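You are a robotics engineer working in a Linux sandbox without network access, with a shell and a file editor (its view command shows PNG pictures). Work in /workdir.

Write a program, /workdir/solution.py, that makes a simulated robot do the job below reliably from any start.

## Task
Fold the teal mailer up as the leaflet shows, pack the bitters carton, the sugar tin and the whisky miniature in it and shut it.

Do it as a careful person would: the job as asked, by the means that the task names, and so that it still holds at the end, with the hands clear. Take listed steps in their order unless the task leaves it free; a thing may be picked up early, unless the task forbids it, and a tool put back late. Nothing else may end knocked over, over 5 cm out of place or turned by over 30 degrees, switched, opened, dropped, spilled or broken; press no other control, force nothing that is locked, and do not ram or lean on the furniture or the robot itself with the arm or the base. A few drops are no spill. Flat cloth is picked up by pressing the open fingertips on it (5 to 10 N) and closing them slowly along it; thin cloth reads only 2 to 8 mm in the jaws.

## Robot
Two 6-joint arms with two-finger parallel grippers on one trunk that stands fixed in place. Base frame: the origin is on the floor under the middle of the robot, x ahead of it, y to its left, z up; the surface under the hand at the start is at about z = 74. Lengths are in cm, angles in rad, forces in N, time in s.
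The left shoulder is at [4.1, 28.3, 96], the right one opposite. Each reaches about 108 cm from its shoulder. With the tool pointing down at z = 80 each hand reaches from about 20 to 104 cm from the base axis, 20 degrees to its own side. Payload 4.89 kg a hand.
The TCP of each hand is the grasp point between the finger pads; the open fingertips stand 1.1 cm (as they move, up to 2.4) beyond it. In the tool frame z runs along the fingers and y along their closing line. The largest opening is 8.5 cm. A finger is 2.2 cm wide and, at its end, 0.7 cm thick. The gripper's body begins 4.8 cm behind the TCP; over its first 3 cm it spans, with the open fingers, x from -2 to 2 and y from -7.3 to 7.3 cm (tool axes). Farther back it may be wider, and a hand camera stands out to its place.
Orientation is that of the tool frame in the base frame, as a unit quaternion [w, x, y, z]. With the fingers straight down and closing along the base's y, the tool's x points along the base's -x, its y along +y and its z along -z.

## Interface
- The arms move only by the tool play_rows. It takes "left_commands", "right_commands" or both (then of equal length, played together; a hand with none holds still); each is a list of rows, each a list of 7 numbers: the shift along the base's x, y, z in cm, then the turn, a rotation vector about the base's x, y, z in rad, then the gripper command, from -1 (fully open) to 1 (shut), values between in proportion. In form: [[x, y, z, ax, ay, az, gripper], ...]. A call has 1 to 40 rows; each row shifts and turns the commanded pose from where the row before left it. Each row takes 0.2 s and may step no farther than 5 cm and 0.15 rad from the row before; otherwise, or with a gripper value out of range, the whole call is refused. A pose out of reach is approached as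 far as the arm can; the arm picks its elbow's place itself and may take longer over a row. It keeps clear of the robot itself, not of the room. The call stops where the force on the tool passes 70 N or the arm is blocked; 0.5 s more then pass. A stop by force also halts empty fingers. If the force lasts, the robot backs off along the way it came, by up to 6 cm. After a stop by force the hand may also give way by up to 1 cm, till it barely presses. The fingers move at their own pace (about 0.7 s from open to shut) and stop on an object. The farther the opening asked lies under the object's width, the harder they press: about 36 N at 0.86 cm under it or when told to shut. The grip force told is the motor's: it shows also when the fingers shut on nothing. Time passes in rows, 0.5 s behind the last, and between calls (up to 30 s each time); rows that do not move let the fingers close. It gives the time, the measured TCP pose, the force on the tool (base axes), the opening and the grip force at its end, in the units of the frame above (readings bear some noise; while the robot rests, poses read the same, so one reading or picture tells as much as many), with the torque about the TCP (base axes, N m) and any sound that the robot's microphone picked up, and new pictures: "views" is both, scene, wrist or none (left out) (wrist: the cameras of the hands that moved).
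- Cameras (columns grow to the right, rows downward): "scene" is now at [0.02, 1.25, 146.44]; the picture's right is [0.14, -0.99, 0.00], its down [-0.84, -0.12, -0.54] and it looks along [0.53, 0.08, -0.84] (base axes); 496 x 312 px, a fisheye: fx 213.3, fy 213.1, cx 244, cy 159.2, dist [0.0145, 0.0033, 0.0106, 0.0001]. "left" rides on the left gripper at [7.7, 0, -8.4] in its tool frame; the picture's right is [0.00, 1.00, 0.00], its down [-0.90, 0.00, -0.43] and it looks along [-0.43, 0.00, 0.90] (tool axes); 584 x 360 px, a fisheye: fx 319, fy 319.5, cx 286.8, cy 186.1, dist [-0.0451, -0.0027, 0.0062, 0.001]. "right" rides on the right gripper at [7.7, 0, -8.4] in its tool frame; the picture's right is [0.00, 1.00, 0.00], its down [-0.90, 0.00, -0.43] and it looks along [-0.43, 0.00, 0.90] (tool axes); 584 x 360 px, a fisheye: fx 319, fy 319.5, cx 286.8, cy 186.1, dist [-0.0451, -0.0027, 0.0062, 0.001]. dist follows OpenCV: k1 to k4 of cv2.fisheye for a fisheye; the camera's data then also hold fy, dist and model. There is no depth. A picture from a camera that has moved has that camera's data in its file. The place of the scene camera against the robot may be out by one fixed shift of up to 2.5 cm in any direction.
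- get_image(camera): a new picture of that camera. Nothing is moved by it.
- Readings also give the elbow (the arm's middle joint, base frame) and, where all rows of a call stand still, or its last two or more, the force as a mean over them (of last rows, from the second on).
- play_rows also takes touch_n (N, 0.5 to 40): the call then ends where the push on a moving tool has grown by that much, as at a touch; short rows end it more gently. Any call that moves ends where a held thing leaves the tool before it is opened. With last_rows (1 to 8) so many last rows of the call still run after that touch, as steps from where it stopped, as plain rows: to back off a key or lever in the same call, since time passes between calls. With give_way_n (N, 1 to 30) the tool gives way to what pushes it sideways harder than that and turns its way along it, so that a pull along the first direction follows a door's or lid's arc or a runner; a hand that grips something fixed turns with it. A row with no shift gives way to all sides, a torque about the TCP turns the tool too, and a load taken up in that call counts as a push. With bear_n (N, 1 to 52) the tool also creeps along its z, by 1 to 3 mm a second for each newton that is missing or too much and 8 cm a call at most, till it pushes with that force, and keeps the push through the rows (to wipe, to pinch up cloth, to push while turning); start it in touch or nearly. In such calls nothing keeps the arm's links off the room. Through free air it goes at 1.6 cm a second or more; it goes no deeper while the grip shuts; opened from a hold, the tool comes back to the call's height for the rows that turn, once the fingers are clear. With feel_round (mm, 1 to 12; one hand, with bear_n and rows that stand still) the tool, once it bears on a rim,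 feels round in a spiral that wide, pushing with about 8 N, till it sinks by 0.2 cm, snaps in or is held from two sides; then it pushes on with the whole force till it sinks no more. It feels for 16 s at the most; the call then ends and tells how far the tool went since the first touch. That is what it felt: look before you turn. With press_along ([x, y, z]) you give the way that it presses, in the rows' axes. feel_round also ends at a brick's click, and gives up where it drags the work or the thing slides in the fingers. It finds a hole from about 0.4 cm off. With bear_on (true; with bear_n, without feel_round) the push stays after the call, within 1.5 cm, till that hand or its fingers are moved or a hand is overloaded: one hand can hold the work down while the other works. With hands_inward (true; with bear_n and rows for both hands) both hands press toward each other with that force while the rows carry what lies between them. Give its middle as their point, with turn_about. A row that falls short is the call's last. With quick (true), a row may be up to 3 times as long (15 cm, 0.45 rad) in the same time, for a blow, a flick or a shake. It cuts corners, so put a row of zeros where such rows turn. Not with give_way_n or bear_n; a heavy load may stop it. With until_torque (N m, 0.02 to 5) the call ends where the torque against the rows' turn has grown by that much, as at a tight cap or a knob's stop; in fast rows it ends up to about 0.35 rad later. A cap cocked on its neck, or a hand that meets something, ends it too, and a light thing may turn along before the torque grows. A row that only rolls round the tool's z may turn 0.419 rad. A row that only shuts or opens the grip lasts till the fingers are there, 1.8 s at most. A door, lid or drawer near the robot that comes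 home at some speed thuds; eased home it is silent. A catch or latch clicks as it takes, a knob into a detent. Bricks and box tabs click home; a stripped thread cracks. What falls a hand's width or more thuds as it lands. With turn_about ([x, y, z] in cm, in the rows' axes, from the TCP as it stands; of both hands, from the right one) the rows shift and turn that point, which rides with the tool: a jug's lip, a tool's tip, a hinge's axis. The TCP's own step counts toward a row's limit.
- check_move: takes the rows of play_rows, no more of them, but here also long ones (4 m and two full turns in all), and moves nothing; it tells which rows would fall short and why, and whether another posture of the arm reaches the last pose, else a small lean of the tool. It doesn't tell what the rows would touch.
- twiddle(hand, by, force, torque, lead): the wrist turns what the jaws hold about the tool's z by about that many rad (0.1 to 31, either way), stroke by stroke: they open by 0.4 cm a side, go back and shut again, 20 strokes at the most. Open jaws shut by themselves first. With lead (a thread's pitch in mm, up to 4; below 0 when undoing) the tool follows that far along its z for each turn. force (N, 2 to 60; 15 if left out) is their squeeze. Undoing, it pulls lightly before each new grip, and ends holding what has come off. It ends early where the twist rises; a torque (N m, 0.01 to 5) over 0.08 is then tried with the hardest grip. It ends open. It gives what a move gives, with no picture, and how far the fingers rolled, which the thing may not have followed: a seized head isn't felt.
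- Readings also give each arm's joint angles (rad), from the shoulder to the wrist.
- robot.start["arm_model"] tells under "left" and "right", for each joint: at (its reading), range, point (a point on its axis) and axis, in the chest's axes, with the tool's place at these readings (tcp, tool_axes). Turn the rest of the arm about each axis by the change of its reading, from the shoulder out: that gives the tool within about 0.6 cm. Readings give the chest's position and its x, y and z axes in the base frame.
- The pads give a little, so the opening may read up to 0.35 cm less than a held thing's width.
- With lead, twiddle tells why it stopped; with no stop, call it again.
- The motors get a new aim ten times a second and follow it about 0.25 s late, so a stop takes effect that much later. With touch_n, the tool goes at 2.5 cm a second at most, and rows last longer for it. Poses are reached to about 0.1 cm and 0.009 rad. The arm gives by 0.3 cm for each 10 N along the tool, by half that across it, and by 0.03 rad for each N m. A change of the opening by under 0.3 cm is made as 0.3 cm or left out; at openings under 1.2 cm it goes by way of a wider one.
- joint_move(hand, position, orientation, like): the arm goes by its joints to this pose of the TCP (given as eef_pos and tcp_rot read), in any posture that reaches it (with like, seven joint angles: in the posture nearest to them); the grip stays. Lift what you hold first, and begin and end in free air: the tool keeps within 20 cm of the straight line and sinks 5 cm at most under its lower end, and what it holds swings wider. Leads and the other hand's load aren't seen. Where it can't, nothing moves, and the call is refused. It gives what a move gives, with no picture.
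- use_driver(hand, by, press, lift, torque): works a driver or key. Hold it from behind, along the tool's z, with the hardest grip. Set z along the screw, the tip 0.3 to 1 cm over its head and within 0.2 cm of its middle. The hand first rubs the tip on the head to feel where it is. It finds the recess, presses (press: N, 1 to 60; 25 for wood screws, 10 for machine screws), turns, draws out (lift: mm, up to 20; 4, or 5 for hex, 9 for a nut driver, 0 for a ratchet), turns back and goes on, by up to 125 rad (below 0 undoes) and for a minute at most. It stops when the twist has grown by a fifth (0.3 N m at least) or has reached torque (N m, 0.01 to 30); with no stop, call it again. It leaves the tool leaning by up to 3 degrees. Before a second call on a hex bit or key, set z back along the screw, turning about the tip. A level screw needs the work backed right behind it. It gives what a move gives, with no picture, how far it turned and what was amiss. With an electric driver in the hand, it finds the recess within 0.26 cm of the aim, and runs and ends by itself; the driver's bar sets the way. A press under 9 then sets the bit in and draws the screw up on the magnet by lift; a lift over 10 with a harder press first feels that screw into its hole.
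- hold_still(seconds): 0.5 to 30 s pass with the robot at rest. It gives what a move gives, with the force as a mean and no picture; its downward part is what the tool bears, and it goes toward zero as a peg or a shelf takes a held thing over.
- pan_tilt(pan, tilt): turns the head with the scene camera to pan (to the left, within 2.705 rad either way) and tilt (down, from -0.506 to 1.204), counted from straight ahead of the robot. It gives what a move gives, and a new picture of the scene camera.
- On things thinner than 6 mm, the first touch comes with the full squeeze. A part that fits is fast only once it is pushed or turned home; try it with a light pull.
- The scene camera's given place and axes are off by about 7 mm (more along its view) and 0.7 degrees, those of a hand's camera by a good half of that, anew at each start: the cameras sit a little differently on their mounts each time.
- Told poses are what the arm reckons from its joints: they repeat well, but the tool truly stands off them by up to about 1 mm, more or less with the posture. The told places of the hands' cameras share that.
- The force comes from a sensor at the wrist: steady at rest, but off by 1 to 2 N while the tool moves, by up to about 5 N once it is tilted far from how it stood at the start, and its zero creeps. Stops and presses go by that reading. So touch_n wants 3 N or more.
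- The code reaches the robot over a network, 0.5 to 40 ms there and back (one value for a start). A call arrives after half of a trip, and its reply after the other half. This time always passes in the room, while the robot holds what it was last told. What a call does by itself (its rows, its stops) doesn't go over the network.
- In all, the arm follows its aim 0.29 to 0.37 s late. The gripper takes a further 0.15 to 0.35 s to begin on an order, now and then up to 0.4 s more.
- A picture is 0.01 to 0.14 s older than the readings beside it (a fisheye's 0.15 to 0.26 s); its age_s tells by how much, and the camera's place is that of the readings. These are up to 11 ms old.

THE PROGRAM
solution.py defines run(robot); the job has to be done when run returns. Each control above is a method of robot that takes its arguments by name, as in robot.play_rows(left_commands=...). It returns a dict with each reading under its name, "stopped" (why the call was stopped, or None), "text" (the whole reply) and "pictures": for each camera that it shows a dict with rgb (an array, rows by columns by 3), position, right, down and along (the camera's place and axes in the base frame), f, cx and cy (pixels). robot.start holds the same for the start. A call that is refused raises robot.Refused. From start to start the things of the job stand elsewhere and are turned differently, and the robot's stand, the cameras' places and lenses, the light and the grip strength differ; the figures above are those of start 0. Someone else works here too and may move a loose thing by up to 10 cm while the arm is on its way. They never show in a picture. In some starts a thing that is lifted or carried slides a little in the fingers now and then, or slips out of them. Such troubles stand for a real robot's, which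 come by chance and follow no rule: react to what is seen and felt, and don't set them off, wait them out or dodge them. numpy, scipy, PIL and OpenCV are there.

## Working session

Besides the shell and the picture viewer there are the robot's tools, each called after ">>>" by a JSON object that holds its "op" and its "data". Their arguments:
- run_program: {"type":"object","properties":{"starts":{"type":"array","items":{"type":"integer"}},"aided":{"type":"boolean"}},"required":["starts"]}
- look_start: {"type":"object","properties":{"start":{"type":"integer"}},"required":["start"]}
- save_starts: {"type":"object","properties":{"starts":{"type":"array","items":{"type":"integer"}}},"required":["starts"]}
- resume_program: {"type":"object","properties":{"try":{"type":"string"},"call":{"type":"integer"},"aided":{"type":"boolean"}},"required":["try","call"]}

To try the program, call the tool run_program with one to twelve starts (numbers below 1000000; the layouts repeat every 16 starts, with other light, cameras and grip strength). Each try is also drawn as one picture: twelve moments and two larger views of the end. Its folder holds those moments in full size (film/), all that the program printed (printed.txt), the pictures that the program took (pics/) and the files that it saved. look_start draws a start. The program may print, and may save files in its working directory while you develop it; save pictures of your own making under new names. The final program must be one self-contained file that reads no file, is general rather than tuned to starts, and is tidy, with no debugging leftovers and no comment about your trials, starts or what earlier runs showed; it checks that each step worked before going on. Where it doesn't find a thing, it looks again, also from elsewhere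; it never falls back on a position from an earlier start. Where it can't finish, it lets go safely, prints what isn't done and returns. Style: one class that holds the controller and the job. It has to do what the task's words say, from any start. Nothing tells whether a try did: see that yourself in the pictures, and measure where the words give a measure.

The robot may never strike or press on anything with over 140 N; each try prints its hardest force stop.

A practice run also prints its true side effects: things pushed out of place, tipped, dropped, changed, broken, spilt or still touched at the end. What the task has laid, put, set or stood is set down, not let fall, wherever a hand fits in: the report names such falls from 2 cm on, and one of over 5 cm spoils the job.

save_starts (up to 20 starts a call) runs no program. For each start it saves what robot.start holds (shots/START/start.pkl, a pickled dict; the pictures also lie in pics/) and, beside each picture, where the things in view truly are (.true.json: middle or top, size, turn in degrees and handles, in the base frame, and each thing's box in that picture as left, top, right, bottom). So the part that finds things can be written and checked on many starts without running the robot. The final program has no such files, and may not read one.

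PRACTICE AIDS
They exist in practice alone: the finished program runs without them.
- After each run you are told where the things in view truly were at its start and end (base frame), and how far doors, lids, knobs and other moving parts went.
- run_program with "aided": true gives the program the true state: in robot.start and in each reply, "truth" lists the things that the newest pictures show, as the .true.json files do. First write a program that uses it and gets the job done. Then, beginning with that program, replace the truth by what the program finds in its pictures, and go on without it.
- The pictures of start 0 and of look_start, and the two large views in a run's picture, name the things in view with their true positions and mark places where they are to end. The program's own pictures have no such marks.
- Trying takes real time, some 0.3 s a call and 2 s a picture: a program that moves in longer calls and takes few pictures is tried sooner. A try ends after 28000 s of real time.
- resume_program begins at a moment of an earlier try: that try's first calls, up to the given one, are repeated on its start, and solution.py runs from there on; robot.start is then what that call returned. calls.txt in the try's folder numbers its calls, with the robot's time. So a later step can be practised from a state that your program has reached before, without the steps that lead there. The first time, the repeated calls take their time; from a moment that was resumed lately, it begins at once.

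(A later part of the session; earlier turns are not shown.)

```bash
cd /workdir && wc dev/job.py && sed -n 1,420p dev/job.py
```

```text
 1195  7265 60789 dev/job.py
"""Fold the teal mailer, pack three things in it and shut it.

Lengths are in cm and angles in degrees. In the mailer's frame X runs to its right and Y toward its lid,
from the middle of its base, and Z up from the table. A place is [x, y, turn] on the table. A hand's pose is
[fingertip x, y, z, lean toward x, lean toward y, roll, opening], in the base frame.
"""
import cv2
import numpy as np
from scipy.optimize import least_squares
from scipy.spatial.transform import Rotation as Rot

LEFT, RIGHT = -1, 1
HAND = {LEFT: "left", RIGHT: "right"}
DOWN = Rot.from_matrix(np.diag([-1.0, 1.0, -1.0]))
OPEN = 8.5
TABLE = 74.0
CARD = 0.28
SQUARE = -90.0  # the mailer's turn when its front faces the robot
GRASP = 0.55  # height of the fingertips over the underside of a held thing
LIFT = 2.6  # how high things are carried over the table
STOOP = 5.0  # lean of a hand that holds a thing, which keeps its wrist off the upright lid
MOUNT_DOUBT = {"left": [0.4] * 6, "right": [0.4] * 6, "scene": [2, 2, 2, 0.7, 0.7, 0.7]}


def mirrored(half):
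    return half + [(-x, y) for x, y in reversed(half)]


def block(low, high, half):
    return mirrored([(half, low), (half, high)])


def bar(low, high, half):
    return [(y, x) for x, y in block(low, high, half)]


# The flat blank: panel -> its parent, a point of its hinge, the way out from there, its outline.
PANELS = {
    "base": (None, (0, 0), (0, 0), block(-5.66, 5.66, 9.33)),
    "front": ("base", (0, -5.66), (0, -1), mirrored([(0.4, -11.1), (0.9, -11.5), (1.1, -12.03), (8.98, -12.03), (8.98, -5.66)])),
    "back": ("base", (0, 5.66), (0, 1), block(5.66, 12.13, 8.98)),
    "lid": ("back", (0, 12.13), (0, 1), block(12.13, 23.1, 8.2)),
    "flap": ("lid", (0, 23.1), (0, 1), mirrored([(7.65, 23.1), (7.65, 27), (7.0, 28.3), (5.6, 28.87)])),
}
RIGHT_PANELS = {
    "front ear": ("front", [(8.98, -5.96), (8.98, -11.88), (11.75, -11.66), (14.1, -10.35), (14.1, -5.96)]),
    "back ear": ("back", [(8.98, 5.96), (14.1, 5.96), (14.1, 10.35), (11.75, 11.66), (8.98, 11.88)]),
    "wing": ("lid", [(8.2, 12.4), (10.4, 13.1), (12.2, 14.8), (13.7, 17), (13.7, 20.4), (8.2, 22.4)]),
    "outer": ("base", [(9.33, -5.66), (15.83, -5.66), (15.83, 5.66), (9.33, 5.66)]),
    "top": ("outer", [(15.83, -5.33), (16.5, -5.33), (16.5, 5.33), (15.83, 5.33)]),
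    "inner": ("top", [(16.5, -5.33), (22.65, -5.03), (22.65, 5.03), (16.5, 5.33)]),
}
PANELS.update({
    (name, side): (parent if parent in PANELS else (parent, side), (side * outline[0][0], 0), (side, 0),
                   [(side * x, y) for x, y in outline][::side])
    for side in HAND for name, (parent, outline) in RIGHT_PANELS.items()})

# period: the turn after which a thing looks the same; parts: its colours, from the top one down; match: what they score
# in a clear picture; ahead: where it is gripped along its length; drop, rest: where it is set down and pushed to in the mailer.
TIN, CARTON, MINIATURE = "sugar tin", "bitters carton", "whisky miniature"
DISC = [(2.5 * np.cos(a), 2.5 * np.sin(a)) for a in np.arange(24) * np.pi / 12]
BOTTLE = [bar(-4.7, 2.4, 2.1), bar(2.4, 4.8, 0.7)]
THINGS = {
    MINIATURE: dict(length=9.6, width=4.4, height=2.1, period=360, match=0.72, ahead=0.9, drop=(-0.4, 0.3), rest=-0.4,
                    parts={"cream": [bar(-3.7, 1.55, 1.5)], "amber": BOTTLE}),
    CARTON: dict(length=8.5, width=3.4, height=1.8, period=180, match=0.79, ahead=0, drop=(-2.6, 0.2), rest=-5.9,
                 parts={"red": [bar(-4.25, 4.25, 1.7)]}),
    TIN: dict(length=5.2, width=5.2, height=1.8, period=1, match=0.93, ahead=0, drop=(1.9, -2.1), rest=4.95, parts={"cream": [DISC]}),
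}
# What is different about a thing that has tumbled over in a fall.
TUMBLED = {
    MINIATURE: dict(match=0.8, parts={"amber": BOTTLE}),
    CARTON: dict(width=1.8, height=3.4, match=0.9, parts={"red": [bar(-4.25, 4.25, 0.9)]}),
    TIN: dict(parts={"grey": [DISC]}),
}

# Where two hands press to slide the blank (across it, along it), and by what share of its way they slip on it there.
PRESS_POINTS = (np.array([[-13.0, 0], [13, 0]]), np.array([[0, -4.5], [0, 19]]))
SLIP = (0.2, 0.9)


# ---------------------------------------------------------------------- geometry
def spin(degrees):
    return Rot.from_euler("z", degrees, degrees=True)


def turned(points, degrees):
    return np.asarray(points, float) @ spin(degrees).as_matrix()[:2, :2].T


def wrap(degrees, whole=360):
    return (degrees + whole / 2) % whole - whole / 2


def tip_reach(opening):
    """How far the fingertips stand beyond the TCP."""
    return np.sqrt(5.75 ** 2 - (opening / 2 - 0.57) ** 2) - 3.32


def attitude(pose):
    return Rot.from_rotvec([-pose[4], pose[3], 0], degrees=True) * spin(pose[5]) * DOWN


def tcp_of(pose):
    return pose[:3] - attitude(pose).apply([0, 0, tip_reach(pose[6])])


def placings(place, folds):
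    """Turn and shift that take each panel from the flat blank to the base frame."""
    found = {}
    for name, (parent, hinge, out, _) in PANELS.items():
        if parent is None:
            found[name] = spin(place[2]).as_matrix(), np.array([*place[:2], TABLE])
            continue
        turn, shift = found[parent]
        hinge = np.array([*hinge, CARD / 2])
        fold = cv2.Rodrigues(np.radians(folds.get(name, 0)) * np.array([out[1], -out[0], 0.0]))[0]
        found[name] = turn @ fold, shift + turn @ (hinge - fold @ hinge)
    return found


def rim(outline, gap=0.5):
    """Points along a counter-clockwise outline, and its direction at them."""
    points, ways = [], []
    for a, b in zip(np.array(outline, float), np.roll(outline, -1, 0)):
        count = int(np.ceil(np.linalg.norm(b - a) / gap))
        points += list(a + np.outer((np.arange(count) + 0.5) / count, b - a))
        ways += [(b - a) / np.linalg.norm(b - a)] * count
    return np.c_[points, np.zeros(len(points))], np.c_[ways, np.zeros(len(ways))]


RIMS = {name: rim(panel[3]) for name, panel in PANELS.items()}
OWNER = np.concatenate([[k] * len(points) for k, (points, _) in enumerate(RIMS.values())])
SPOTS, WAYS = (np.concatenate(part) for part in zip(*RIMS.values()))


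def placed(placing, owner, points):
    turns, shifts = (np.array(part)[owner] for part in zip(*placing.values()))
    return np.einsum("nij,nj->ni", turns, points) + shifts


# ------------------------------------------------------------------------ vision
def project(camera, points):
    """Pixels of points in a fisheye picture."""
    x, y, z = ((points - camera["eye"]) @ camera["axes"]).T
    r = np.hypot(x, y) + 1e-9
    t = np.arctan2(r, z)
    bent = t * np.polyval([*camera["dist"][::-1], 1], t * t) / r
    return np.stack([camera["cx"] + camera["f"] * bent * x, camera["cy"] + camera["fy"] * bent * y], -1)


def sample(image, pixels):
    pixels = pixels.astype(np.float32)
    return cv2.remap(image, pixels[..., 0], pixels[..., 1], cv2.INTER_LINEAR)


def mounted(picture, error):
    """A picture's camera, put right by the shift and turn that its mount is off by."""
    axes = np.column_stack([picture["right"], picture["down"], picture["along"]])
    return {**picture, "eye": picture["position"] + axes @ error[:3], "axes": axes @ cv2.Rodrigues(np.radians(error[3:]))[0]}


def top_view(camera, middle, size, step, z):
    """The picture laid on a level plane, indexed by x and y; unseen parts are black."""
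    axes = [c + np.arange(-n, n + 1) * step for c, n in zip(middle, np.round(np.divide(size, 2 * step)))]
    grid = np.stack(np.meshgrid(*axes, [z], indexing="ij"), -1)[:, :, 0]
    pixels = project(camera, grid.reshape(-1, 3)).reshape(*grid.shape[:2], 2)
    return sample(camera["rgb"], pixels).astype(np.float32)


def stamp(outlines, yaw, step, grow=0.0):
    """Outlines drawn, turned and grown, on a grid like that of a top view."""
    half = int(7 / step)
    mask = np.zeros((4 * (2 * half + 1),) * 2, np.uint8)
    for outline in outlines:
        points = np.round(((turned(outline, yaw)[:, ::-1] / step + half) * 4 + 1.5) * 16).astype(np.int32)
        cv2.fillPoly(mask, [points], 255, shift=4)
        if grow:
            cv2.polylines(mask, [points], True, 255, int(8 * grow / step), shift=4)
    return cv2.resize(mask, (2 * half + 1,) * 2, interpolation=cv2.INTER_AREA).astype(np.float32) / 255


def teal(rgb):
    rgb = rgb.astype(np.float32)
    return (rgb[..., 1] - rgb[..., 0]) / (rgb.sum(-1) + 30)


def votes(rgb):
    """1 where a pixel is teal, -1 where it is not, 0 where it is too dark to tell."""
    return np.where(teal(rgb) > 0.08, 1.0, -1.0 * (rgb.sum(-1) > 150))


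def silhouette(camera, placing):
    mask = np.zeros(camera["rgb"].shape[:2], np.uint8)
    for z in (0, CARD):
        pixels = project(camera, placed(placing, OWNER, SPOTS + [0, 0, z]))
        for k in range(len(PANELS)):
            cv2.fillPoly(mask, [np.round(pixels[OWNER == k] * 16).astype(np.int32)], 1, shift=4)
    return mask


def edges(camera, placing, reach):
    """Where the picture shows the expected outline (panel, point of it, pixel, outward normal), and how much of it is in view."""
    low, high, ahead = (project(camera, placed(placing, OWNER, SPOTS + d)) for d in (0, [0, 0, CARD], 0.1 * WAYS))
    normal = (ahead - low) @ [[0, -1], [1, 0]]
    normal /= np.linalg.norm(normal, axis=1, keepdims=True) + 1e-9
    mask = silhouette(camera, placing)
    middle = (low + high) / 2
    thick = np.abs(np.sum((high - low) * normal, 1, keepdims=True)) / 2 + 2.5
    one, other = (sample(mask, (middle + sign * thick * normal)[None])[0] for sign in (1, -1))
    normal[one > other] *= -1
    upper = np.array([(camera["eye"] - shift) @ turn[:, 2] > 0 for turn, shift in placing.values()])[OWNER]
    expected = np.where(upper[:, None], high, low)
    steps = np.arange(-reach - 3, reach + 3.1, 0.5)
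    lines = expected[:, None] + steps[:, None] * normal[:, None]
    rgb = sample(camera["rgb"].astype(np.float32), lines)
    green = rgb[..., 1] - rgb[..., 0]
    drop = teal(rgb[:, :-6]) - teal(rgb[:, 6:])
    rows = np.arange(len(lines))
    best = 6 + np.argmax(drop[:, 3:-3] - 0.004 * np.abs(steps[6:-6]), 1)
    window = green[rows[:, None], best[:, None] + np.arange(-6, 7)]
    inside, outside = window[:, :2].mean(1), window[:, -2:].mean(1)
    share = np.clip((window - outside[:, None]) / (inside - outside + 1e-6)[:, None], 0, 1).mean(1)
    seen = expected + (steps[best] + 6.5 * (share - 0.5))[:, None] * normal
    size = np.array(mask.shape[::-1])
    due = (one != other) & np.all((lines[:, [0, -1]] > 1) & (lines[:, [0, -1]] < size - 2), (1, 2))
    good = due & (teal(rgb[rows, best - 5]) > 0.08) & (teal(rgb[rows, best + 5]) < 0.01) & (rgb[rows, best + 5].sum(1) > 170)
    clear = due & (rgb[:, [0, -1]].sum(-1).min(1) > 130)
    return OWNER[good], (SPOTS + np.outer(upper, [0, 0, CARD]))[good], seen[good], normal[good], np.sum(clear | good)


def search_mailer(cameras, folds, yaws):
    """The place at which the mailer, folded so, covers most teal; good to a centimetre."""
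    points = placed(placings((0, 0, 0), folds), OWNER, SPOTS + 0.8 * np.cross([0, 0, 1], WAYS))[::3]
    heights = 2 * np.round((points[:, 2] - TABLE) / 2)
    maps = {z: np.mean([votes(top_view(camera, (65, 0), (130, 150), 1.0, TABLE + z)) for camera in cameras], 0) for z in set(heights)}
    best = (-np.inf, None)
    for yaw in yaws:
        cells = np.round(spin(yaw).apply(points)[:, :2]).astype(int) + 35
        score = sum(maps[z][i:i + 61, j:j + 81] for z, (i, j) in zip(heights, cells))
        if score.max() > best[0]:
            best = (score.max(), np.array([*np.add(np.unravel_index(score.argmax(), score.shape), (35, -40)), yaw], float))
    return best[1]


def tones(rgb):
    """Redness, blueness and brightness, as logarithms."""
    red, green, blue = np.moveaxis(np.log(rgb + 4.0), -1, 0)
    return np.stack([red - green, blue - green, green], -1)


def against_wood(camera, view):
    """The tones of a view, counted from those of the wood in the same picture."""
    every = tones(camera["rgb"][::4, ::4]).reshape(-1, 3)
    wood = (every[:, 0] - every[:, 1] > 0.55) & (every[:, 0] < 0.8) & (every[:, 2] > 3.4)
    return np.moveaxis(tones(view) - np.median(every[wood] if wood.any() else every, 0), -1, 0)


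def table_edge(cameras):
    """The x at which the floor gives way to wood; None if no camera looks down past the edge."""
    found = []
    for camera in cameras:
        view = top_view(camera, (50, 0), (50, 90), 0.1, TABLE)[:, ::10]
        red, blue, _ = against_wood(camera, view)
        wood = np.clip(1 + 3.3 * (red - blue), -0.5, 0.5) * (teal(view) < 0.02) * (view.sum(-1) > 90)
        sums = np.cumsum(wood, 0)
        rise = sums[60:] - 2 * sums[30:-30] + sums[:-60]
        found += [x for x, step in zip(28.05 + 0.1 * rise.argmax(0), rise.max(0)) if step > 22 and x < camera["eye"][0]]
    return np.median(found) if len(found) > 20 else None


def search_thing(thing, camera, middle, size, step, yaws, level, barred):
    """How well the thing matches (1 in a clear picture) at its likeliest place on this level, and that place."""
    view = top_view(camera, middle, size, step, level + thing["height"])
    red, blue, bright = against_wood(camera, view)
    seen = view.sum(-1) > 50
    pale = np.clip((blue - red - 0.15) / 0.2, 0, 1) * (red > -0.6) * (blue < 0.7)
    shares = {"red": np.clip((red + blue - 0.25) / 0.3, 0, 1) * (red > 0.1) * seen,
              "amber": np.clip((red - blue - 0.15) / 0.3, 0, 1) * (blue < 0.1) * seen,
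              "cream": pale * np.clip(2 * bright + 1.6, 0, 1),
              "grey": pale * np.clip(2 * bright + 2.8, 0, 1)}
    scores = []
    for yaw in yaws:
        field, covered, score = stamp(sum(thing["parts"].values(), []), yaw, step, 1.0), 0, 1
        for colour, outlines in thing["parts"].items():
            shape = np.clip(stamp(outlines, yaw, step) - covered, 0, 1)
            covered = covered + shape
            kernel = shape / shape.sum() - (field - shape) / (field - shape).sum()
            score = score * cv2.filter2D(shares[colour], -1, kernel, borderType=cv2.BORDER_CONSTANT).clip(0)
        scores.append(score ** (1 / len(thing["parts"])) / thing["match"])
    scores = np.array(scores)
    points = middle + step * (np.moveaxis(np.indices(seen.shape), 0, -1) - np.array(seen.shape) // 2)
    for place in barred:
        scores[:, np.linalg.norm(points - place[:2], axis=-1) < 3] = 0
    k, i, j = np.unravel_index(scores.argmax(), scores.shape)
    return scores[k, i, j], np.array([*points[i, j], yaws[k]])


# ---------------------------------------------------------------------- planning
def stroke(place, goal, edge):
    """The next part of the blank's way to its goal: where it ends, and the quarter turn by which the hands stand on it."""
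    def slant(quarter, yaw):
        return wrap(yaw - SQUARE - 90 * quarter)

    def stance(yaw):
        way = 1 if wrap(goal[2] - yaw) > 0 else -1
        quarter = min((k for k in range(4) if abs(slant(k, yaw)) <= 52), key=lambda k: way * slant(k, yaw))
        return quarter, way * min(abs(wrap(goal[2] - yaw)), 46 - way * slant(quarter, yaw), (55, 32)[quarter % 2])

    def nearest(quarter, yaw):
        """The least x at which all fingertips are over the table."""
        reach = 4.6 * abs(np.sin(np.radians(slant(quarter, yaw)))) - turned(PRESS_POINTS[quarter % 2], yaw)[:, 0].min()
        return edge + reach + (2, 4)[quarter % 2]

    quarter, turn = stance(place[2])
    if quarter % 2 and nearest(quarter, place[2]) > place[0] + 2.5:
        quarter, turn = min((0, 2), key=lambda k: abs(slant(k, place[2]))), 0
    yaw = wrap(place[2] + turn)
    x = max(goal[0], nearest(quarter, yaw), nearest(stance(yaw)[0], yaw))
    shift = np.array([x, goal[1]]) - place[:2]
    shift *= min(1, (15, 4)[quarter % 2] / (np.linalg.norm(shift) + 1e-9))
    return place + [*shift, turn], quarter


def room(places):
    """How far each square centimetre of the table (x from 0, y from -80) is from the flat blank at all these places."""
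    free = np.ones((140, 161), np.uint8)
    for place in places:
        for panel in PANELS.values():
            cv2.fillPoly(free, [np.round(turned(panel[3], place[2]) + place[:2] + [0, 80])[:, ::-1].astype(np.int32)], 0)
    return cv2.distanceTransform(free, cv2.DIST_L2, 5)


class Job:
    def __init__(self, robot):
        self.robot = robot
        self.state = robot.start
        self.aim = {side: self.measured(side) for side in HAND}
        self.mounts = {name: np.zeros(6) for name in MOUNT_DOUBT}
        self.clicks = dict.fromkeys(HAND, 0)
        self.edge = None
        self.box = None
        self.folds = dict.fromkeys(list(PANELS)[1:], 0.0)
        self.things = {}
        self.looks = {name: [thing] for name, thing in THINGS.items()}  # how each may look, the look seen last first
        self.taken = set()  # the things that have been lifted toward the mailer's inside
        self.mirror = 1  # -1 if the things lie in the mailer the other way round
        self.carrier = None  # the hand that holds a loose thing, and that thing
        self.holder = None  # the hand that holds the mailer

    def stages(self):
        yield "find the mailer and the things", self.survey, ()
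        yield "make room for folding", self.make_room, ()
        yield "fold the back wall up", self.fold_back_wall, ()
        yield "fold the front wall up", self.fold_front_wall, ()
        for side in (LEFT, RIGHT):
            yield f"fold the {HAND[side]} ears in", self.fold_ears, (side,)
        for side in (RIGHT, LEFT):
            yield f"fold the {HAND[side]} wall and lock it", self.fold_side_wall, (side,)
        for name in (CARTON, TIN, MINIATURE):
            yield f"pack the {name}", self.pack, (name,)
        for side in (LEFT, RIGHT):
            yield f"fold the {HAND[side]} wing in", self.fold_wing, (side,)
        yield "shut the lid", self.close, ()

    def work(self):
        stages = list(self.stages())
        for k, (_, stage, arguments) in enumerate(stages):
            if not any(self.attempt(stage, arguments) for _ in range(3)):
                print("Not done: " + "; ".join(what for what, _, _ in stages[k:]) + ".")
                return
        print("The mailer is folded, packed and shut.")

    def attempt(self, stage, arguments):
        """Every stage ends with the hands free and tells whether it worked."""
        try:
            return stage(*arguments)
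        except (RuntimeError, self.robot.Refused) as trouble:
            print(f"Letting go: {trouble}")
            self.let_go()
            return False

    def let_go(self):
        if self.carrier is not None:
            side, name = self.carrier
            self.things[name][:2] = self.aim[side][:2]
            if self.holds(side, name):
                self.touch(side, [0, 0, TABLE + GRASP - self.aim[side][2]])
            self.looks[name] = [THINGS[name], {**THINGS[name], **TUMBLED[name]}]
        self.carrier = self.holder = None
        for side in HAND:
            self.resync(side)
            self.grip(side, min(OPEN, self.opening(side) + 1.5))
            pose = self.aim[side].copy()
            pose[:3] -= attitude(pose).apply([0, 0, 8])
            self.play({side: [pose, pose + [0, 0, max(0, TABLE + 25 - pose[2]), 0, 0, 0, 0]]}, step=2)
        if self.box is not None:
            self.look("back", "front", "lid", *[("outer", side) for side in HAND])

    # ---------------------------------------------------------------------- arms
    def call(self, control, **arguments):
        self.state = getattr(self.robot, control)(**arguments)
        heard = sum(line.count("click") for line in self.state["text"].splitlines() if line.startswith("heard"))
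        for side in HAND:
            self.clicks[side] += heard * (HAND[side] + "_commands" in arguments)
        return self.state["stopped"]

    def opening(self, side):
        return float(np.clip(self.state[HAND[side] + "_grip_width"], 0, OPEN))

    def measured(self, side):
        name = HAND[side]
        w, x, y, z = self.state[name + "_tcp_rot"]
        turn = Rot.from_quat([x, y, z, w])
        back = -turn.apply([0, 0, 1])
        flat = np.hypot(back[0], back[1]) + 1e-9
        lean = back[:2] / flat * np.degrees(np.arctan2(flat, back[2]))
        rest = Rot.from_rotvec([lean[1], -lean[0], 0], degrees=True) * turn * DOWN.inv()
        opening = self.opening(side)
        tip = np.array(self.state[name + "_eef_pos"]) - back * tip_reach(opening)
```

```bash
cd /workdir && sed -n 420,830p dev/job.py
```

```text
        tip = np.array(self.state[name + "_eef_pos"]) - back * tip_reach(opening)
        return np.array([*tip, *lean, rest.as_rotvec(degrees=True)[2], opening])

    def resync(self, side):
        """Take the measured pose for the commanded one; the opening asked stays."""
        pose = self.measured(side)
        opening = self.aim[side][6]
        pose[:3] += attitude(pose).apply([0, 0, tip_reach(opening) - tip_reach(pose[6])])
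        pose[6] = opening
        self.aim[side] = pose

    def force(self, side):
        return np.array(self.state[HAND[side] + "_contact_force"])

    def play(self, paths, step=4.0, turn=8.0, wait=0, **options):
        """Lead the hands through their poses together; tells why it stopped, if it did."""
        tracks = {side: [] for side in paths}
        last = {side: self.aim[side] for side in paths}
        for k in range(max(map(len, paths.values()))):
            goal = {side: np.array(path[min(k, len(path) - 1)], float) for side, path in paths.items()}
            count = 1
            for side in paths:
                change = goal[side] - last[side]
                angle = np.linalg.norm(change[3:5]) + abs(change[5])
                count = max(count, np.linalg.norm(change[:3]) / step, angle / turn)
            for side in paths:
                tracks[side] += list(np.linspace(last[side], goal[side], int(np.ceil(count - 1e-6)) + 1)[1:])
            last = goal
        for side in paths:
            tracks[side] += [last[side]] * wait
        done, total = 0, len(next(iter(tracks.values())))
        while done < total:
            part = {side: [self.aim[side]] + track[done:done + 40] for side, track in tracks.items()}
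            rows = {HAND[side] + "_commands": self.rows(poses) for side, poses in part.items()}
            stopped = self.call("play_rows", **rows, **options)
            for side, poses in part.items():
                self.aim[side] = poses[-1]
                error = self.measured(side) - poses[-1]
                give = np.linalg.norm(self.force(side)) / 18
                astray = np.linalg.norm(error[:3]) > 0.15 + give or np.abs(error[3:6]).max() > 0.6 + 6 * give
                if stopped or astray or "bear_n" in options:
                    self.resync(side)
            if stopped:
                self.steady(set(HAND) - set(paths))
                return stopped
            done += 40
        return None

    def steady(self, sides):
        """A stop slackens the idle hand too; if that holds the mailer, it goes back to its pose."""
        for side in sides:
            pose = self.aim[side]
            self.resync(side)
            if side == self.holder:
                self.call("play_rows", **{HAND[side] + "_commands": self.rows([self.aim[side], pose])})
                self.aim[side] = pose

    @staticmethod
    def rows(poses):
        rows = []
        for a, b in zip(poses, poses[1:]):
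            turn = (attitude(b) * attitude(a).inv()).as_rotvec()
            rows.append([float(v) for v in (*(tcp_of(b) - tcp_of(a)), *turn, np.clip(1 - 2 * b[6] / OPEN, -1, 1))])
        return rows

    def move(self, paths, **options):
        """Like play, for a way that has to be gone to its end. A fingertip that parts from the card is no reason to stop."""
        for _ in range(4):
            stopped = self.play(paths, **options)
            if not stopped:
                return
            if "left the tool" not in stopped or self.carrier is not None:
                break
            side = next(iter(paths))
            nearest = np.argmin([np.linalg.norm((pose - self.aim[side])[:3]) for pose in paths[side]])
            paths = {side: path[min(nearest, len(path) - 1):] for side, path in paths.items()}
        raise RuntimeError(stopped)

    def shifted(self, side, shift, opening=None):
        """The hand's pose, shifted along the mailer's axes."""
        pose = self.aim[side].copy()
        pose[:3] += self.along(shift)
        if opening is not None:
            pose[:3] += attitude(pose).apply([0, 0, tip_reach(opening) - tip_reach(pose[6])])
            pose[6] = opening
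        return pose

    def along(self, vector):
        return spin(self.box[2]).apply(vector)

    def local(self, point):
        return spin(-self.box[2]).apply(point[:3] - np.array([*self.box[:2], TABLE]))

    def at(self, point, lean=(0, 0), roll=0, opening=0, corner=(0, 0)):
        """A pose given in the mailer's frame, of the fingertip or of a corner of it."""
        place = self.along(point) + [*self.box[:2], TABLE]
        pose = np.array([*place, *self.along([*lean, 0])[:2], roll + wrap(self.box[2] - SQUARE), opening])
        pose[:3] -= attitude(pose).apply([*corner, 0])
        return pose

    def beside(self, side, ahead, out, z, lean=0, roll=0):
        """A pose on the hand's own side of the mailer, however that is turned."""
        return np.array([self.box[0] + ahead, self.box[1] - side * out, TABLE + z, 0, -side * lean, side * roll, OPEN])

    def standby(self, side):
        return self.beside(side, -4, 26, 18, 15)

    def touch(self, side, shift, force=4.0, step=0.4):
        return self.play({side: [self.shifted(side, shift)]}, step=step, touch_n=force) is not None

    def grip(self, side, opening):
        """Move the fingers alone and wait till they are there."""
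        self.call("play_rows", **{HAND[side] + "_commands": [[0, 0, 0, 0, 0, 0, 1 - 2 * opening / OPEN]]})
        self.aim[side] = self.shifted(side, [0, 0, 0], opening)
        return self.opening(side)

    def hold_down(self, side, force):
        self.touch(side, [0, 0, -1.0])
        self.move({side: [self.aim[side]]}, wait=3, bear_n=force, bear_on=True, press_along=[0, 0, -1])

    def note(self, text):
        pass

    # ---------------------------------------------------------------------- eyes
    def pictures(self, *names):
        """New pictures from these cameras, or from all."""
        return [{**self.robot.get_image(camera=name)["pictures"][name], "name": name} for name in names or self.mounts]

    def cameras(self, pictures):
        return [mounted(picture, self.mounts[picture["name"]]) for picture in pictures]

    def view_from(self, poses):
        self.move({side: [pose] for side, pose in poses.items()}, step=5, wait=3)
        return self.pictures()

    def overview(self, x, y):
        return self.view_from({side: np.array([x, -side * y, TABLE + 32, 0, 0, 0, OPEN]) for side in HAND})

    def fit(self, pictures, calibrate=False, reaches=(14, 7, 4, 3)):
        """Lay the mailer's outline on that in the pictures; tells what share of it is found where it should be.

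        Folds that lie flat or are locked square stay as they are; the others are fitted too.
        """
        folds = [name for name, angle in self.folds.items() if angle not in (0, 90)]
        mounts = list(self.mounts) if calibrate else []
        start = np.concatenate([self.box, [self.folds[name] for name in folds], np.zeros(6 * len(mounts))])
        doubt = np.concatenate([[5, 5, 10], [2] * len(folds), *[MOUNT_DOUBT[name] for name in mounts]])

        def model(values):
            self.box = values[:3]
            self.folds.update(zip(folds, values[3:]))
            self.mounts.update(zip(mounts, values[3 + len(folds):].reshape(-1, 6)))
            return self.cameras(pictures), placings(self.box, self.folds)

        def misses(values):
            cameras, placing = model(values)
            return np.concatenate([np.sum((project(camera, placed(placing, owner, spots)) - seen) * normal, 1)
                                   for camera, (owner, spots, seen, normal, _) in zip(cameras, found)])

        values = start
        for reach in reaches:
            cameras, placing = model(values)
            found = [edges(camera, placing, reach // 2 + 1 if camera["name"] == "scene" else reach) for camera in cameras]
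            values = least_squares(lambda v: np.r_[misses(v), (v - start) / doubt], values, loss="cauchy", f_scale=reach / 4,
                                   x_scale=doubt, max_nfev=6).x
        return np.sum(np.abs(misses(values)) < 1.5) / max(sum(part[-1] for part in found), 100)

    def gauge(self, cameras, name):
        """Set one fold to the angle at which the mailer's silhouette agrees best with the pictures."""
        maps = [votes(camera["rgb"].astype(np.float32)) for camera in cameras]

        def agreement(angle):
            placing = placings(self.box, {**self.folds, name: angle})
            return sum(np.sum(vote[silhouette(camera, placing) > 0]) for camera, vote in zip(cameras, maps)) - 2 * abs(angle - self.folds[name])

        self.folds[name] = max([self.folds[name], 0, *range(5, 90, 6)], key=agreement)

    def locate(self, pictures, unsure=()):
        """Find the mailer and gauge these folds: where it is expected, or else anywhere."""
        cameras, expected = self.cameras(pictures), (self.box, self.folds)
        for anywhere in (False, True):
            self.box, self.folds = expected[0], dict(expected[1])
            if anywhere:
                self.box = search_mailer(cameras, self.folds, self.box[2] + np.arange(-60, 61, 3))
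            for name in unsure:
                self.gauge(cameras, name)
            self.share = self.fit(pictures)
            if self.share > 0.45:
                return True
        self.box, self.folds = expected
        return False

    def look(self, *unsure):
        """Look at the mailer from both sides, if need be from farther off."""
        ahead = -3 if self.folds["back"] else turned([0, 6], self.box[2])[0]
        if self.folds["back"] and self.folds["front"] != 90:
            unsure = dict.fromkeys(["back", *unsure])
        for out, z in ((14, 22), (18, 33)):
            if self.locate(self.view_from({side: self.beside(side, ahead, out, z, 20, 90) for side in HAND}), unsure):
                return True
        return False

    def search(self, name, cameras, middle, size, step, yaws, level=TABLE, barred=()):
        """The best match for a thing, away from the others: its score, its place and its look."""
        barred = [*barred, *(place for other, place in self.things.items() if other != name)]
        return max(((*search_thing(look, camera, middle[:2], size, step, yaws, level, barred), look)
                    for camera in cameras for look in self.looks[name]), key=lambda found: found[0])

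    def spot(self, name, pictures, barred=()):
        """Note the likeliest place of a thing on the table."""
        yaws = np.arange(0, THINGS[name]["period"], 15)
        score, place, _ = self.search(name, self.cameras(pictures), (self.edge + 27, 0), (52, 132), 0.4, yaws, barred=barred)
        self.score = score
        if score > 0.45:
            self.things[name] = place
        return score > 0.45

    def seek(self, name, barred=()):
        return any(self.spot(name, self.overview(x, y), barred) for x, y in ((48, 30), (58, 45), (66, 24)))

    def examine(self, name, picture, middle, size, level=TABLE, least=0.7):
        """The thing's exact place near a point, from a close picture; None if it is not there."""
        period, cameras = THINGS[name]["period"], self.cameras([picture])
        _, place, _ = self.search(name, cameras, middle, size, 0.25, np.arange(0, period, 10), level)
        yaws = place[2] + np.arange(-8, 9) if period > 1 else [0]
        score, place, seen = self.search(name, cameras, place, (15, 15), 0.08, yaws, level)
        self.score = score
        if score < least:
            return None
        self.looks[name].sort(key=lambda look: look is not seen)
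        return place

    def survey(self):
        """Find the blank, and by its outline in many views how the cameras sit; then the table's edge and the things."""
        pictures = self.overview(48, 28)
        self.box = search_mailer(self.cameras(pictures), self.folds, range(-180, 180, 3))
        ahead = np.clip(self.box[0] + turned([0, 6], self.box[2])[0], 60, 72) - self.box[0]
        for view in ((ahead, 14, 26, 0, 90), (ahead, 12, 11, 0, 90), (ahead + 5, 11, 12, 0, 0)):
            pictures += self.view_from({side: self.beside(side, *view) for side in HAND})
        self.share = self.fit(pictures, calibrate=True)
        self.edge = table_edge(self.cameras(pictures))
        if self.share < 0.7 or self.edge is None:
            return False
        return all(self.spot(name, pictures[:6]) or self.seek(name) for name in THINGS)

    # -------------------------------------------------------------- loose things
    def over(self, name, z, opening, ahead=0.0):
        """The pose of a hand over a thing, with the fingers across it."""
        place = self.things[name]
        roll = wrap(place[2], 180)
        if name == TIN:
            others = [other[:2] - place[:2] for other in self.things.values() if 0 < np.linalg.norm(other[:2] - place[:2]) < 11]
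            roll = wrap(np.degrees(np.arctan2(others[0][1], others[0][0])), 180) if others else 0
        return np.array([*(place[:2] + turned([THINGS[name]["ahead"] + ahead, 0], roll)), TABLE + z, *turned([-STOOP, 0], roll), roll, opening])

    def skirt(self, side, pose, z):
        """The corners of the way from the mailer's side to a pose, clear of the upright lid."""
        out = max(24, -side * (pose[1] - self.box[1]))
        first = np.array([self.box[0] - 1.5, self.box[1] - side * 24, TABLE + z, -STOOP, 0, 0, pose[6]])
        second = np.array([pose[0], self.box[1] - side * out, TABLE + z, *pose[3:]])
        return [first, second] if self.folds["back"] else []

    def draw_away(self, side, place):
        """Pull the folded mailer toward this hand's side if it leaves no room for the other hand at that place."""
        x, y, _ = self.local([*place[:2], 0])
        if self.folds["front"] == 90 and abs(x) < 19 and y < 17:
            self.take_front_wall(side, place[1] - side * 23)
            self.leave_front_wall(side)
            self.look()

    def approach(self, name):
        """Bring the nearer hand down to just over a thing that is still seen there; tells which hand."""
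        wide, misses = THINGS[name]["width"] + 2.6, []
        for _ in range(6):
            if name not in self.things and not self.seek(name, misses):
                break
            expected = self.things[name]
            side = LEFT if expected[1] > self.box[1] else RIGHT
            self.draw_away(-side, expected)
            hover = self.over(name, 10, wide, 2.5)
            detour = self.skirt(side, hover, 12) if np.linalg.norm((hover - self.aim[side])[:3]) > 14 else []
            self.move({-side: [self.standby(-side)], side: [*detour, hover]}, step=5, wait=3)
            place = self.examine(name, *self.pictures(HAND[side]), expected, (30, 30))
            self.note(f"hover {name} {place} {self.score:.2f}")
            if place is None:
                misses.append(self.things.pop(name))
                continue
            self.things[name] = place
            if np.linalg.norm((place - expected)[:2]) > 3:
                continue
            self.move({side: [self.over(name, 3.2, wide)]}, wait=3)
            still = self.examine(name, *self.pictures(HAND[side]), place, (16, 16), least=0.5)
            self.note(f"low {still} {self.score:.2f}")
            if still is not None and np.linalg.norm((still - place)[:2]) < 1.0:
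                return side
            self.move({side: [self.shifted(side, [0, 0, 7])]})
        raise RuntimeError(f"the {name} is not to be found")

    def width(self, name):
        return self.looks[name][0]["width"]

    def holds(self, side, name):
        return abs(self.opening(side) - self.width(name) + 0.05) < 0.4

    def pick(self, name):
        side = self.approach(name)
        width = self.width(name)
        self.move({side: [self.over(name, GRASP + 0.35, width + 2.6)]}, step=0.5, touch_n=6)
        self.move({side: [self.over(name, GRASP, width + 0.8)]}, wait=4)
        self.grip(side, width - 0.7)
        if not self.holds(side, name):
            self.grip(side, width - 0.7)
        self.carrier = side, name
        self.carry([self.shifted(side, [0, 0, LIFT])], step=1.5)
        return side

    def carry(self, path, step=3.0, wait=0):
        side, name = self.carrier
        if self.holds(side, name):
            self.move({side: path}, step=step, wait=wait)
        if not self.holds(side, name):
            raise RuntimeError(f"the {name} is not in the fingers")

    def set_down(self, pose):
        """Lower the held thing till it lies, and leave it."""
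        side, _ = self.carrier
        self.play({side: [pose - [0, 0, 0.1, 0, 0, 0, 0]]}, step=0.5, touch_n=10)
        self.note("down")
        self.carrier = None
        self.grip(side, self.opening(side) + 0.8)
        self.move({side: [self.shifted(side, [0, 0, 0.2]), self.shifted(side, [0, 0, 11])]}, step=3)

    def station(self, behind):
        """The place at which the mailer's base lies this far behind the table's edge."""
        return np.array([self.edge + behind, 0, SQUARE])

    def make_room(self):
        """Set the things aside that the blank would run into, or that lie where the hands work."""
        places = [self.station(behind) + [0, y, 0] for behind in range(2, 15, 3) for y in (-2, 2)]
        place = self.box
        for _ in range(9):
            end, _ = stroke(place, self.station(8), self.edge)
            places += list(np.linspace(place, end, 8))
            place = end
        free = room(places)
        free[:int(self.edge) + 38, 58:103] = 0
        spots = np.argwhere(free > 11) - [0, 80]
        spots = spots[(np.abs(spots[:, 0] - self.edge - 19) <= 11) & (np.abs(np.abs(spots[:, 1]) - 41) <= 9)]
        for name in sorted(self.things, key=lambda name: -abs(self.things[name][1])):
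            x, y = np.round(self.things[name][:2]).astype(int)
            if free[x, y + 80] > THINGS[name]["length"] / 2 + 2.5:
                continue
            side = self.pick(name)
            here = self.things[name][:2]
            crowding = sum(np.clip(14 - np.linalg.norm(spots - place[:2], axis=1), 0, None) for other, place in self.things.items() if other != name)
            spot = spots[np.argmin(np.linalg.norm(spots - here, axis=1) + 20 * crowding + 100 * (side * spots[:, 1] > 0))]
            self.things[name] = np.array([*spot, 0])
            self.carry([self.over(name, GRASP + LIFT, self.aim[side][6])])
            self.set_down(self.over(name, GRASP, self.aim[side][6]))
        return self.look()

    def inside(self, side, name):
        """Look into the mailer: the thing's X and Y there, or None."""
        self.move({side: [self.at([0, 0.8, 13], opening=OPEN)]}, wait=3)
        picture, = self.pictures(HAND[side])
        for level in (CARD, CARD + 2):
            place = self.examine(name, picture, self.box, (16, 22), TABLE + level, 0.5)
            if place is not None and np.all(np.abs(self.local([*place[:2], 0])[:2]) < [8, 5]):
                self.things[name] = place
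                return self.local([*place[:2], 0])[:2]
        return None

    def pack(self, name):
        """Lay a thing in the mailer, as near its wall as the hand fits, and push it on to make room for the next."""
        side, at = RIGHT, None
        if name in self.taken:
            self.move({hand: [self.standby(hand)] for hand in HAND})
            at = self.inside(side, name)
            if at is None:
                self.move({side: [self.standby(side)]})
                self.things.pop(name, None)
        if at is None:
            side = self.lay_in(name)
            at = self.inside(side, name)
        if name == CARTON and at is not None:
            self.mirror = 1 if at[0] < 0 else -1
        rest = self.mirror * THINGS[name]["rest"]
        way = np.sign(rest) * (name != MINIATURE)
        for gap in (0.35, 1.2):
            self.note(f"inside {at} {self.score:.2f}")
            if at is None or way * (rest - at[0]) < 0.55:
                break
            x, y = np.array([at[0] - way * gap, rest]) - way * (self.width(name) / 2 + 1.3), np.clip(at[1], -3, 1)
            self.move({side: [self.at([x[0], y, 12]), self.at([x[0], y, 7.5])]}, wait=2)
            if not self.touch(side, [0, 0, -6.8], step=0.5):
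                self.move({side: [self.at([x[1], y, 0.7])]}, step=0.4, wait=2)
            self.move({side: [self.shifted(side, [-way * 0.4, 0, 0]), self.shifted(side, [-way * 0.4, 0, 10])]}, step=3)
            at = self.inside(side, name)
        self.move({side: [self.standby(side)]})
        return at is not None

    def lay_in(self, name):
        """Carry a thing to the mailer's side, see how it sits in the fingers, and lift it over the wall."""
        thing = THINGS[name]
        side = self.pick(name)
        self.carry(self.skirt(side, self.aim[side], GRASP + LIFT)[::-1], wait=3)
        pictures = self.pictures()
        self.locate(pictures)
        hand = self.measured(side)
        held = self.examine(name, pictures[list(self.mounts).index(HAND[side])], hand, (16, 16), hand[2] - GRASP, 0.5)
        ahead = thing["ahead"] if held is None else turned(hand[:2] - held[:2], -hand[5])[0]
```

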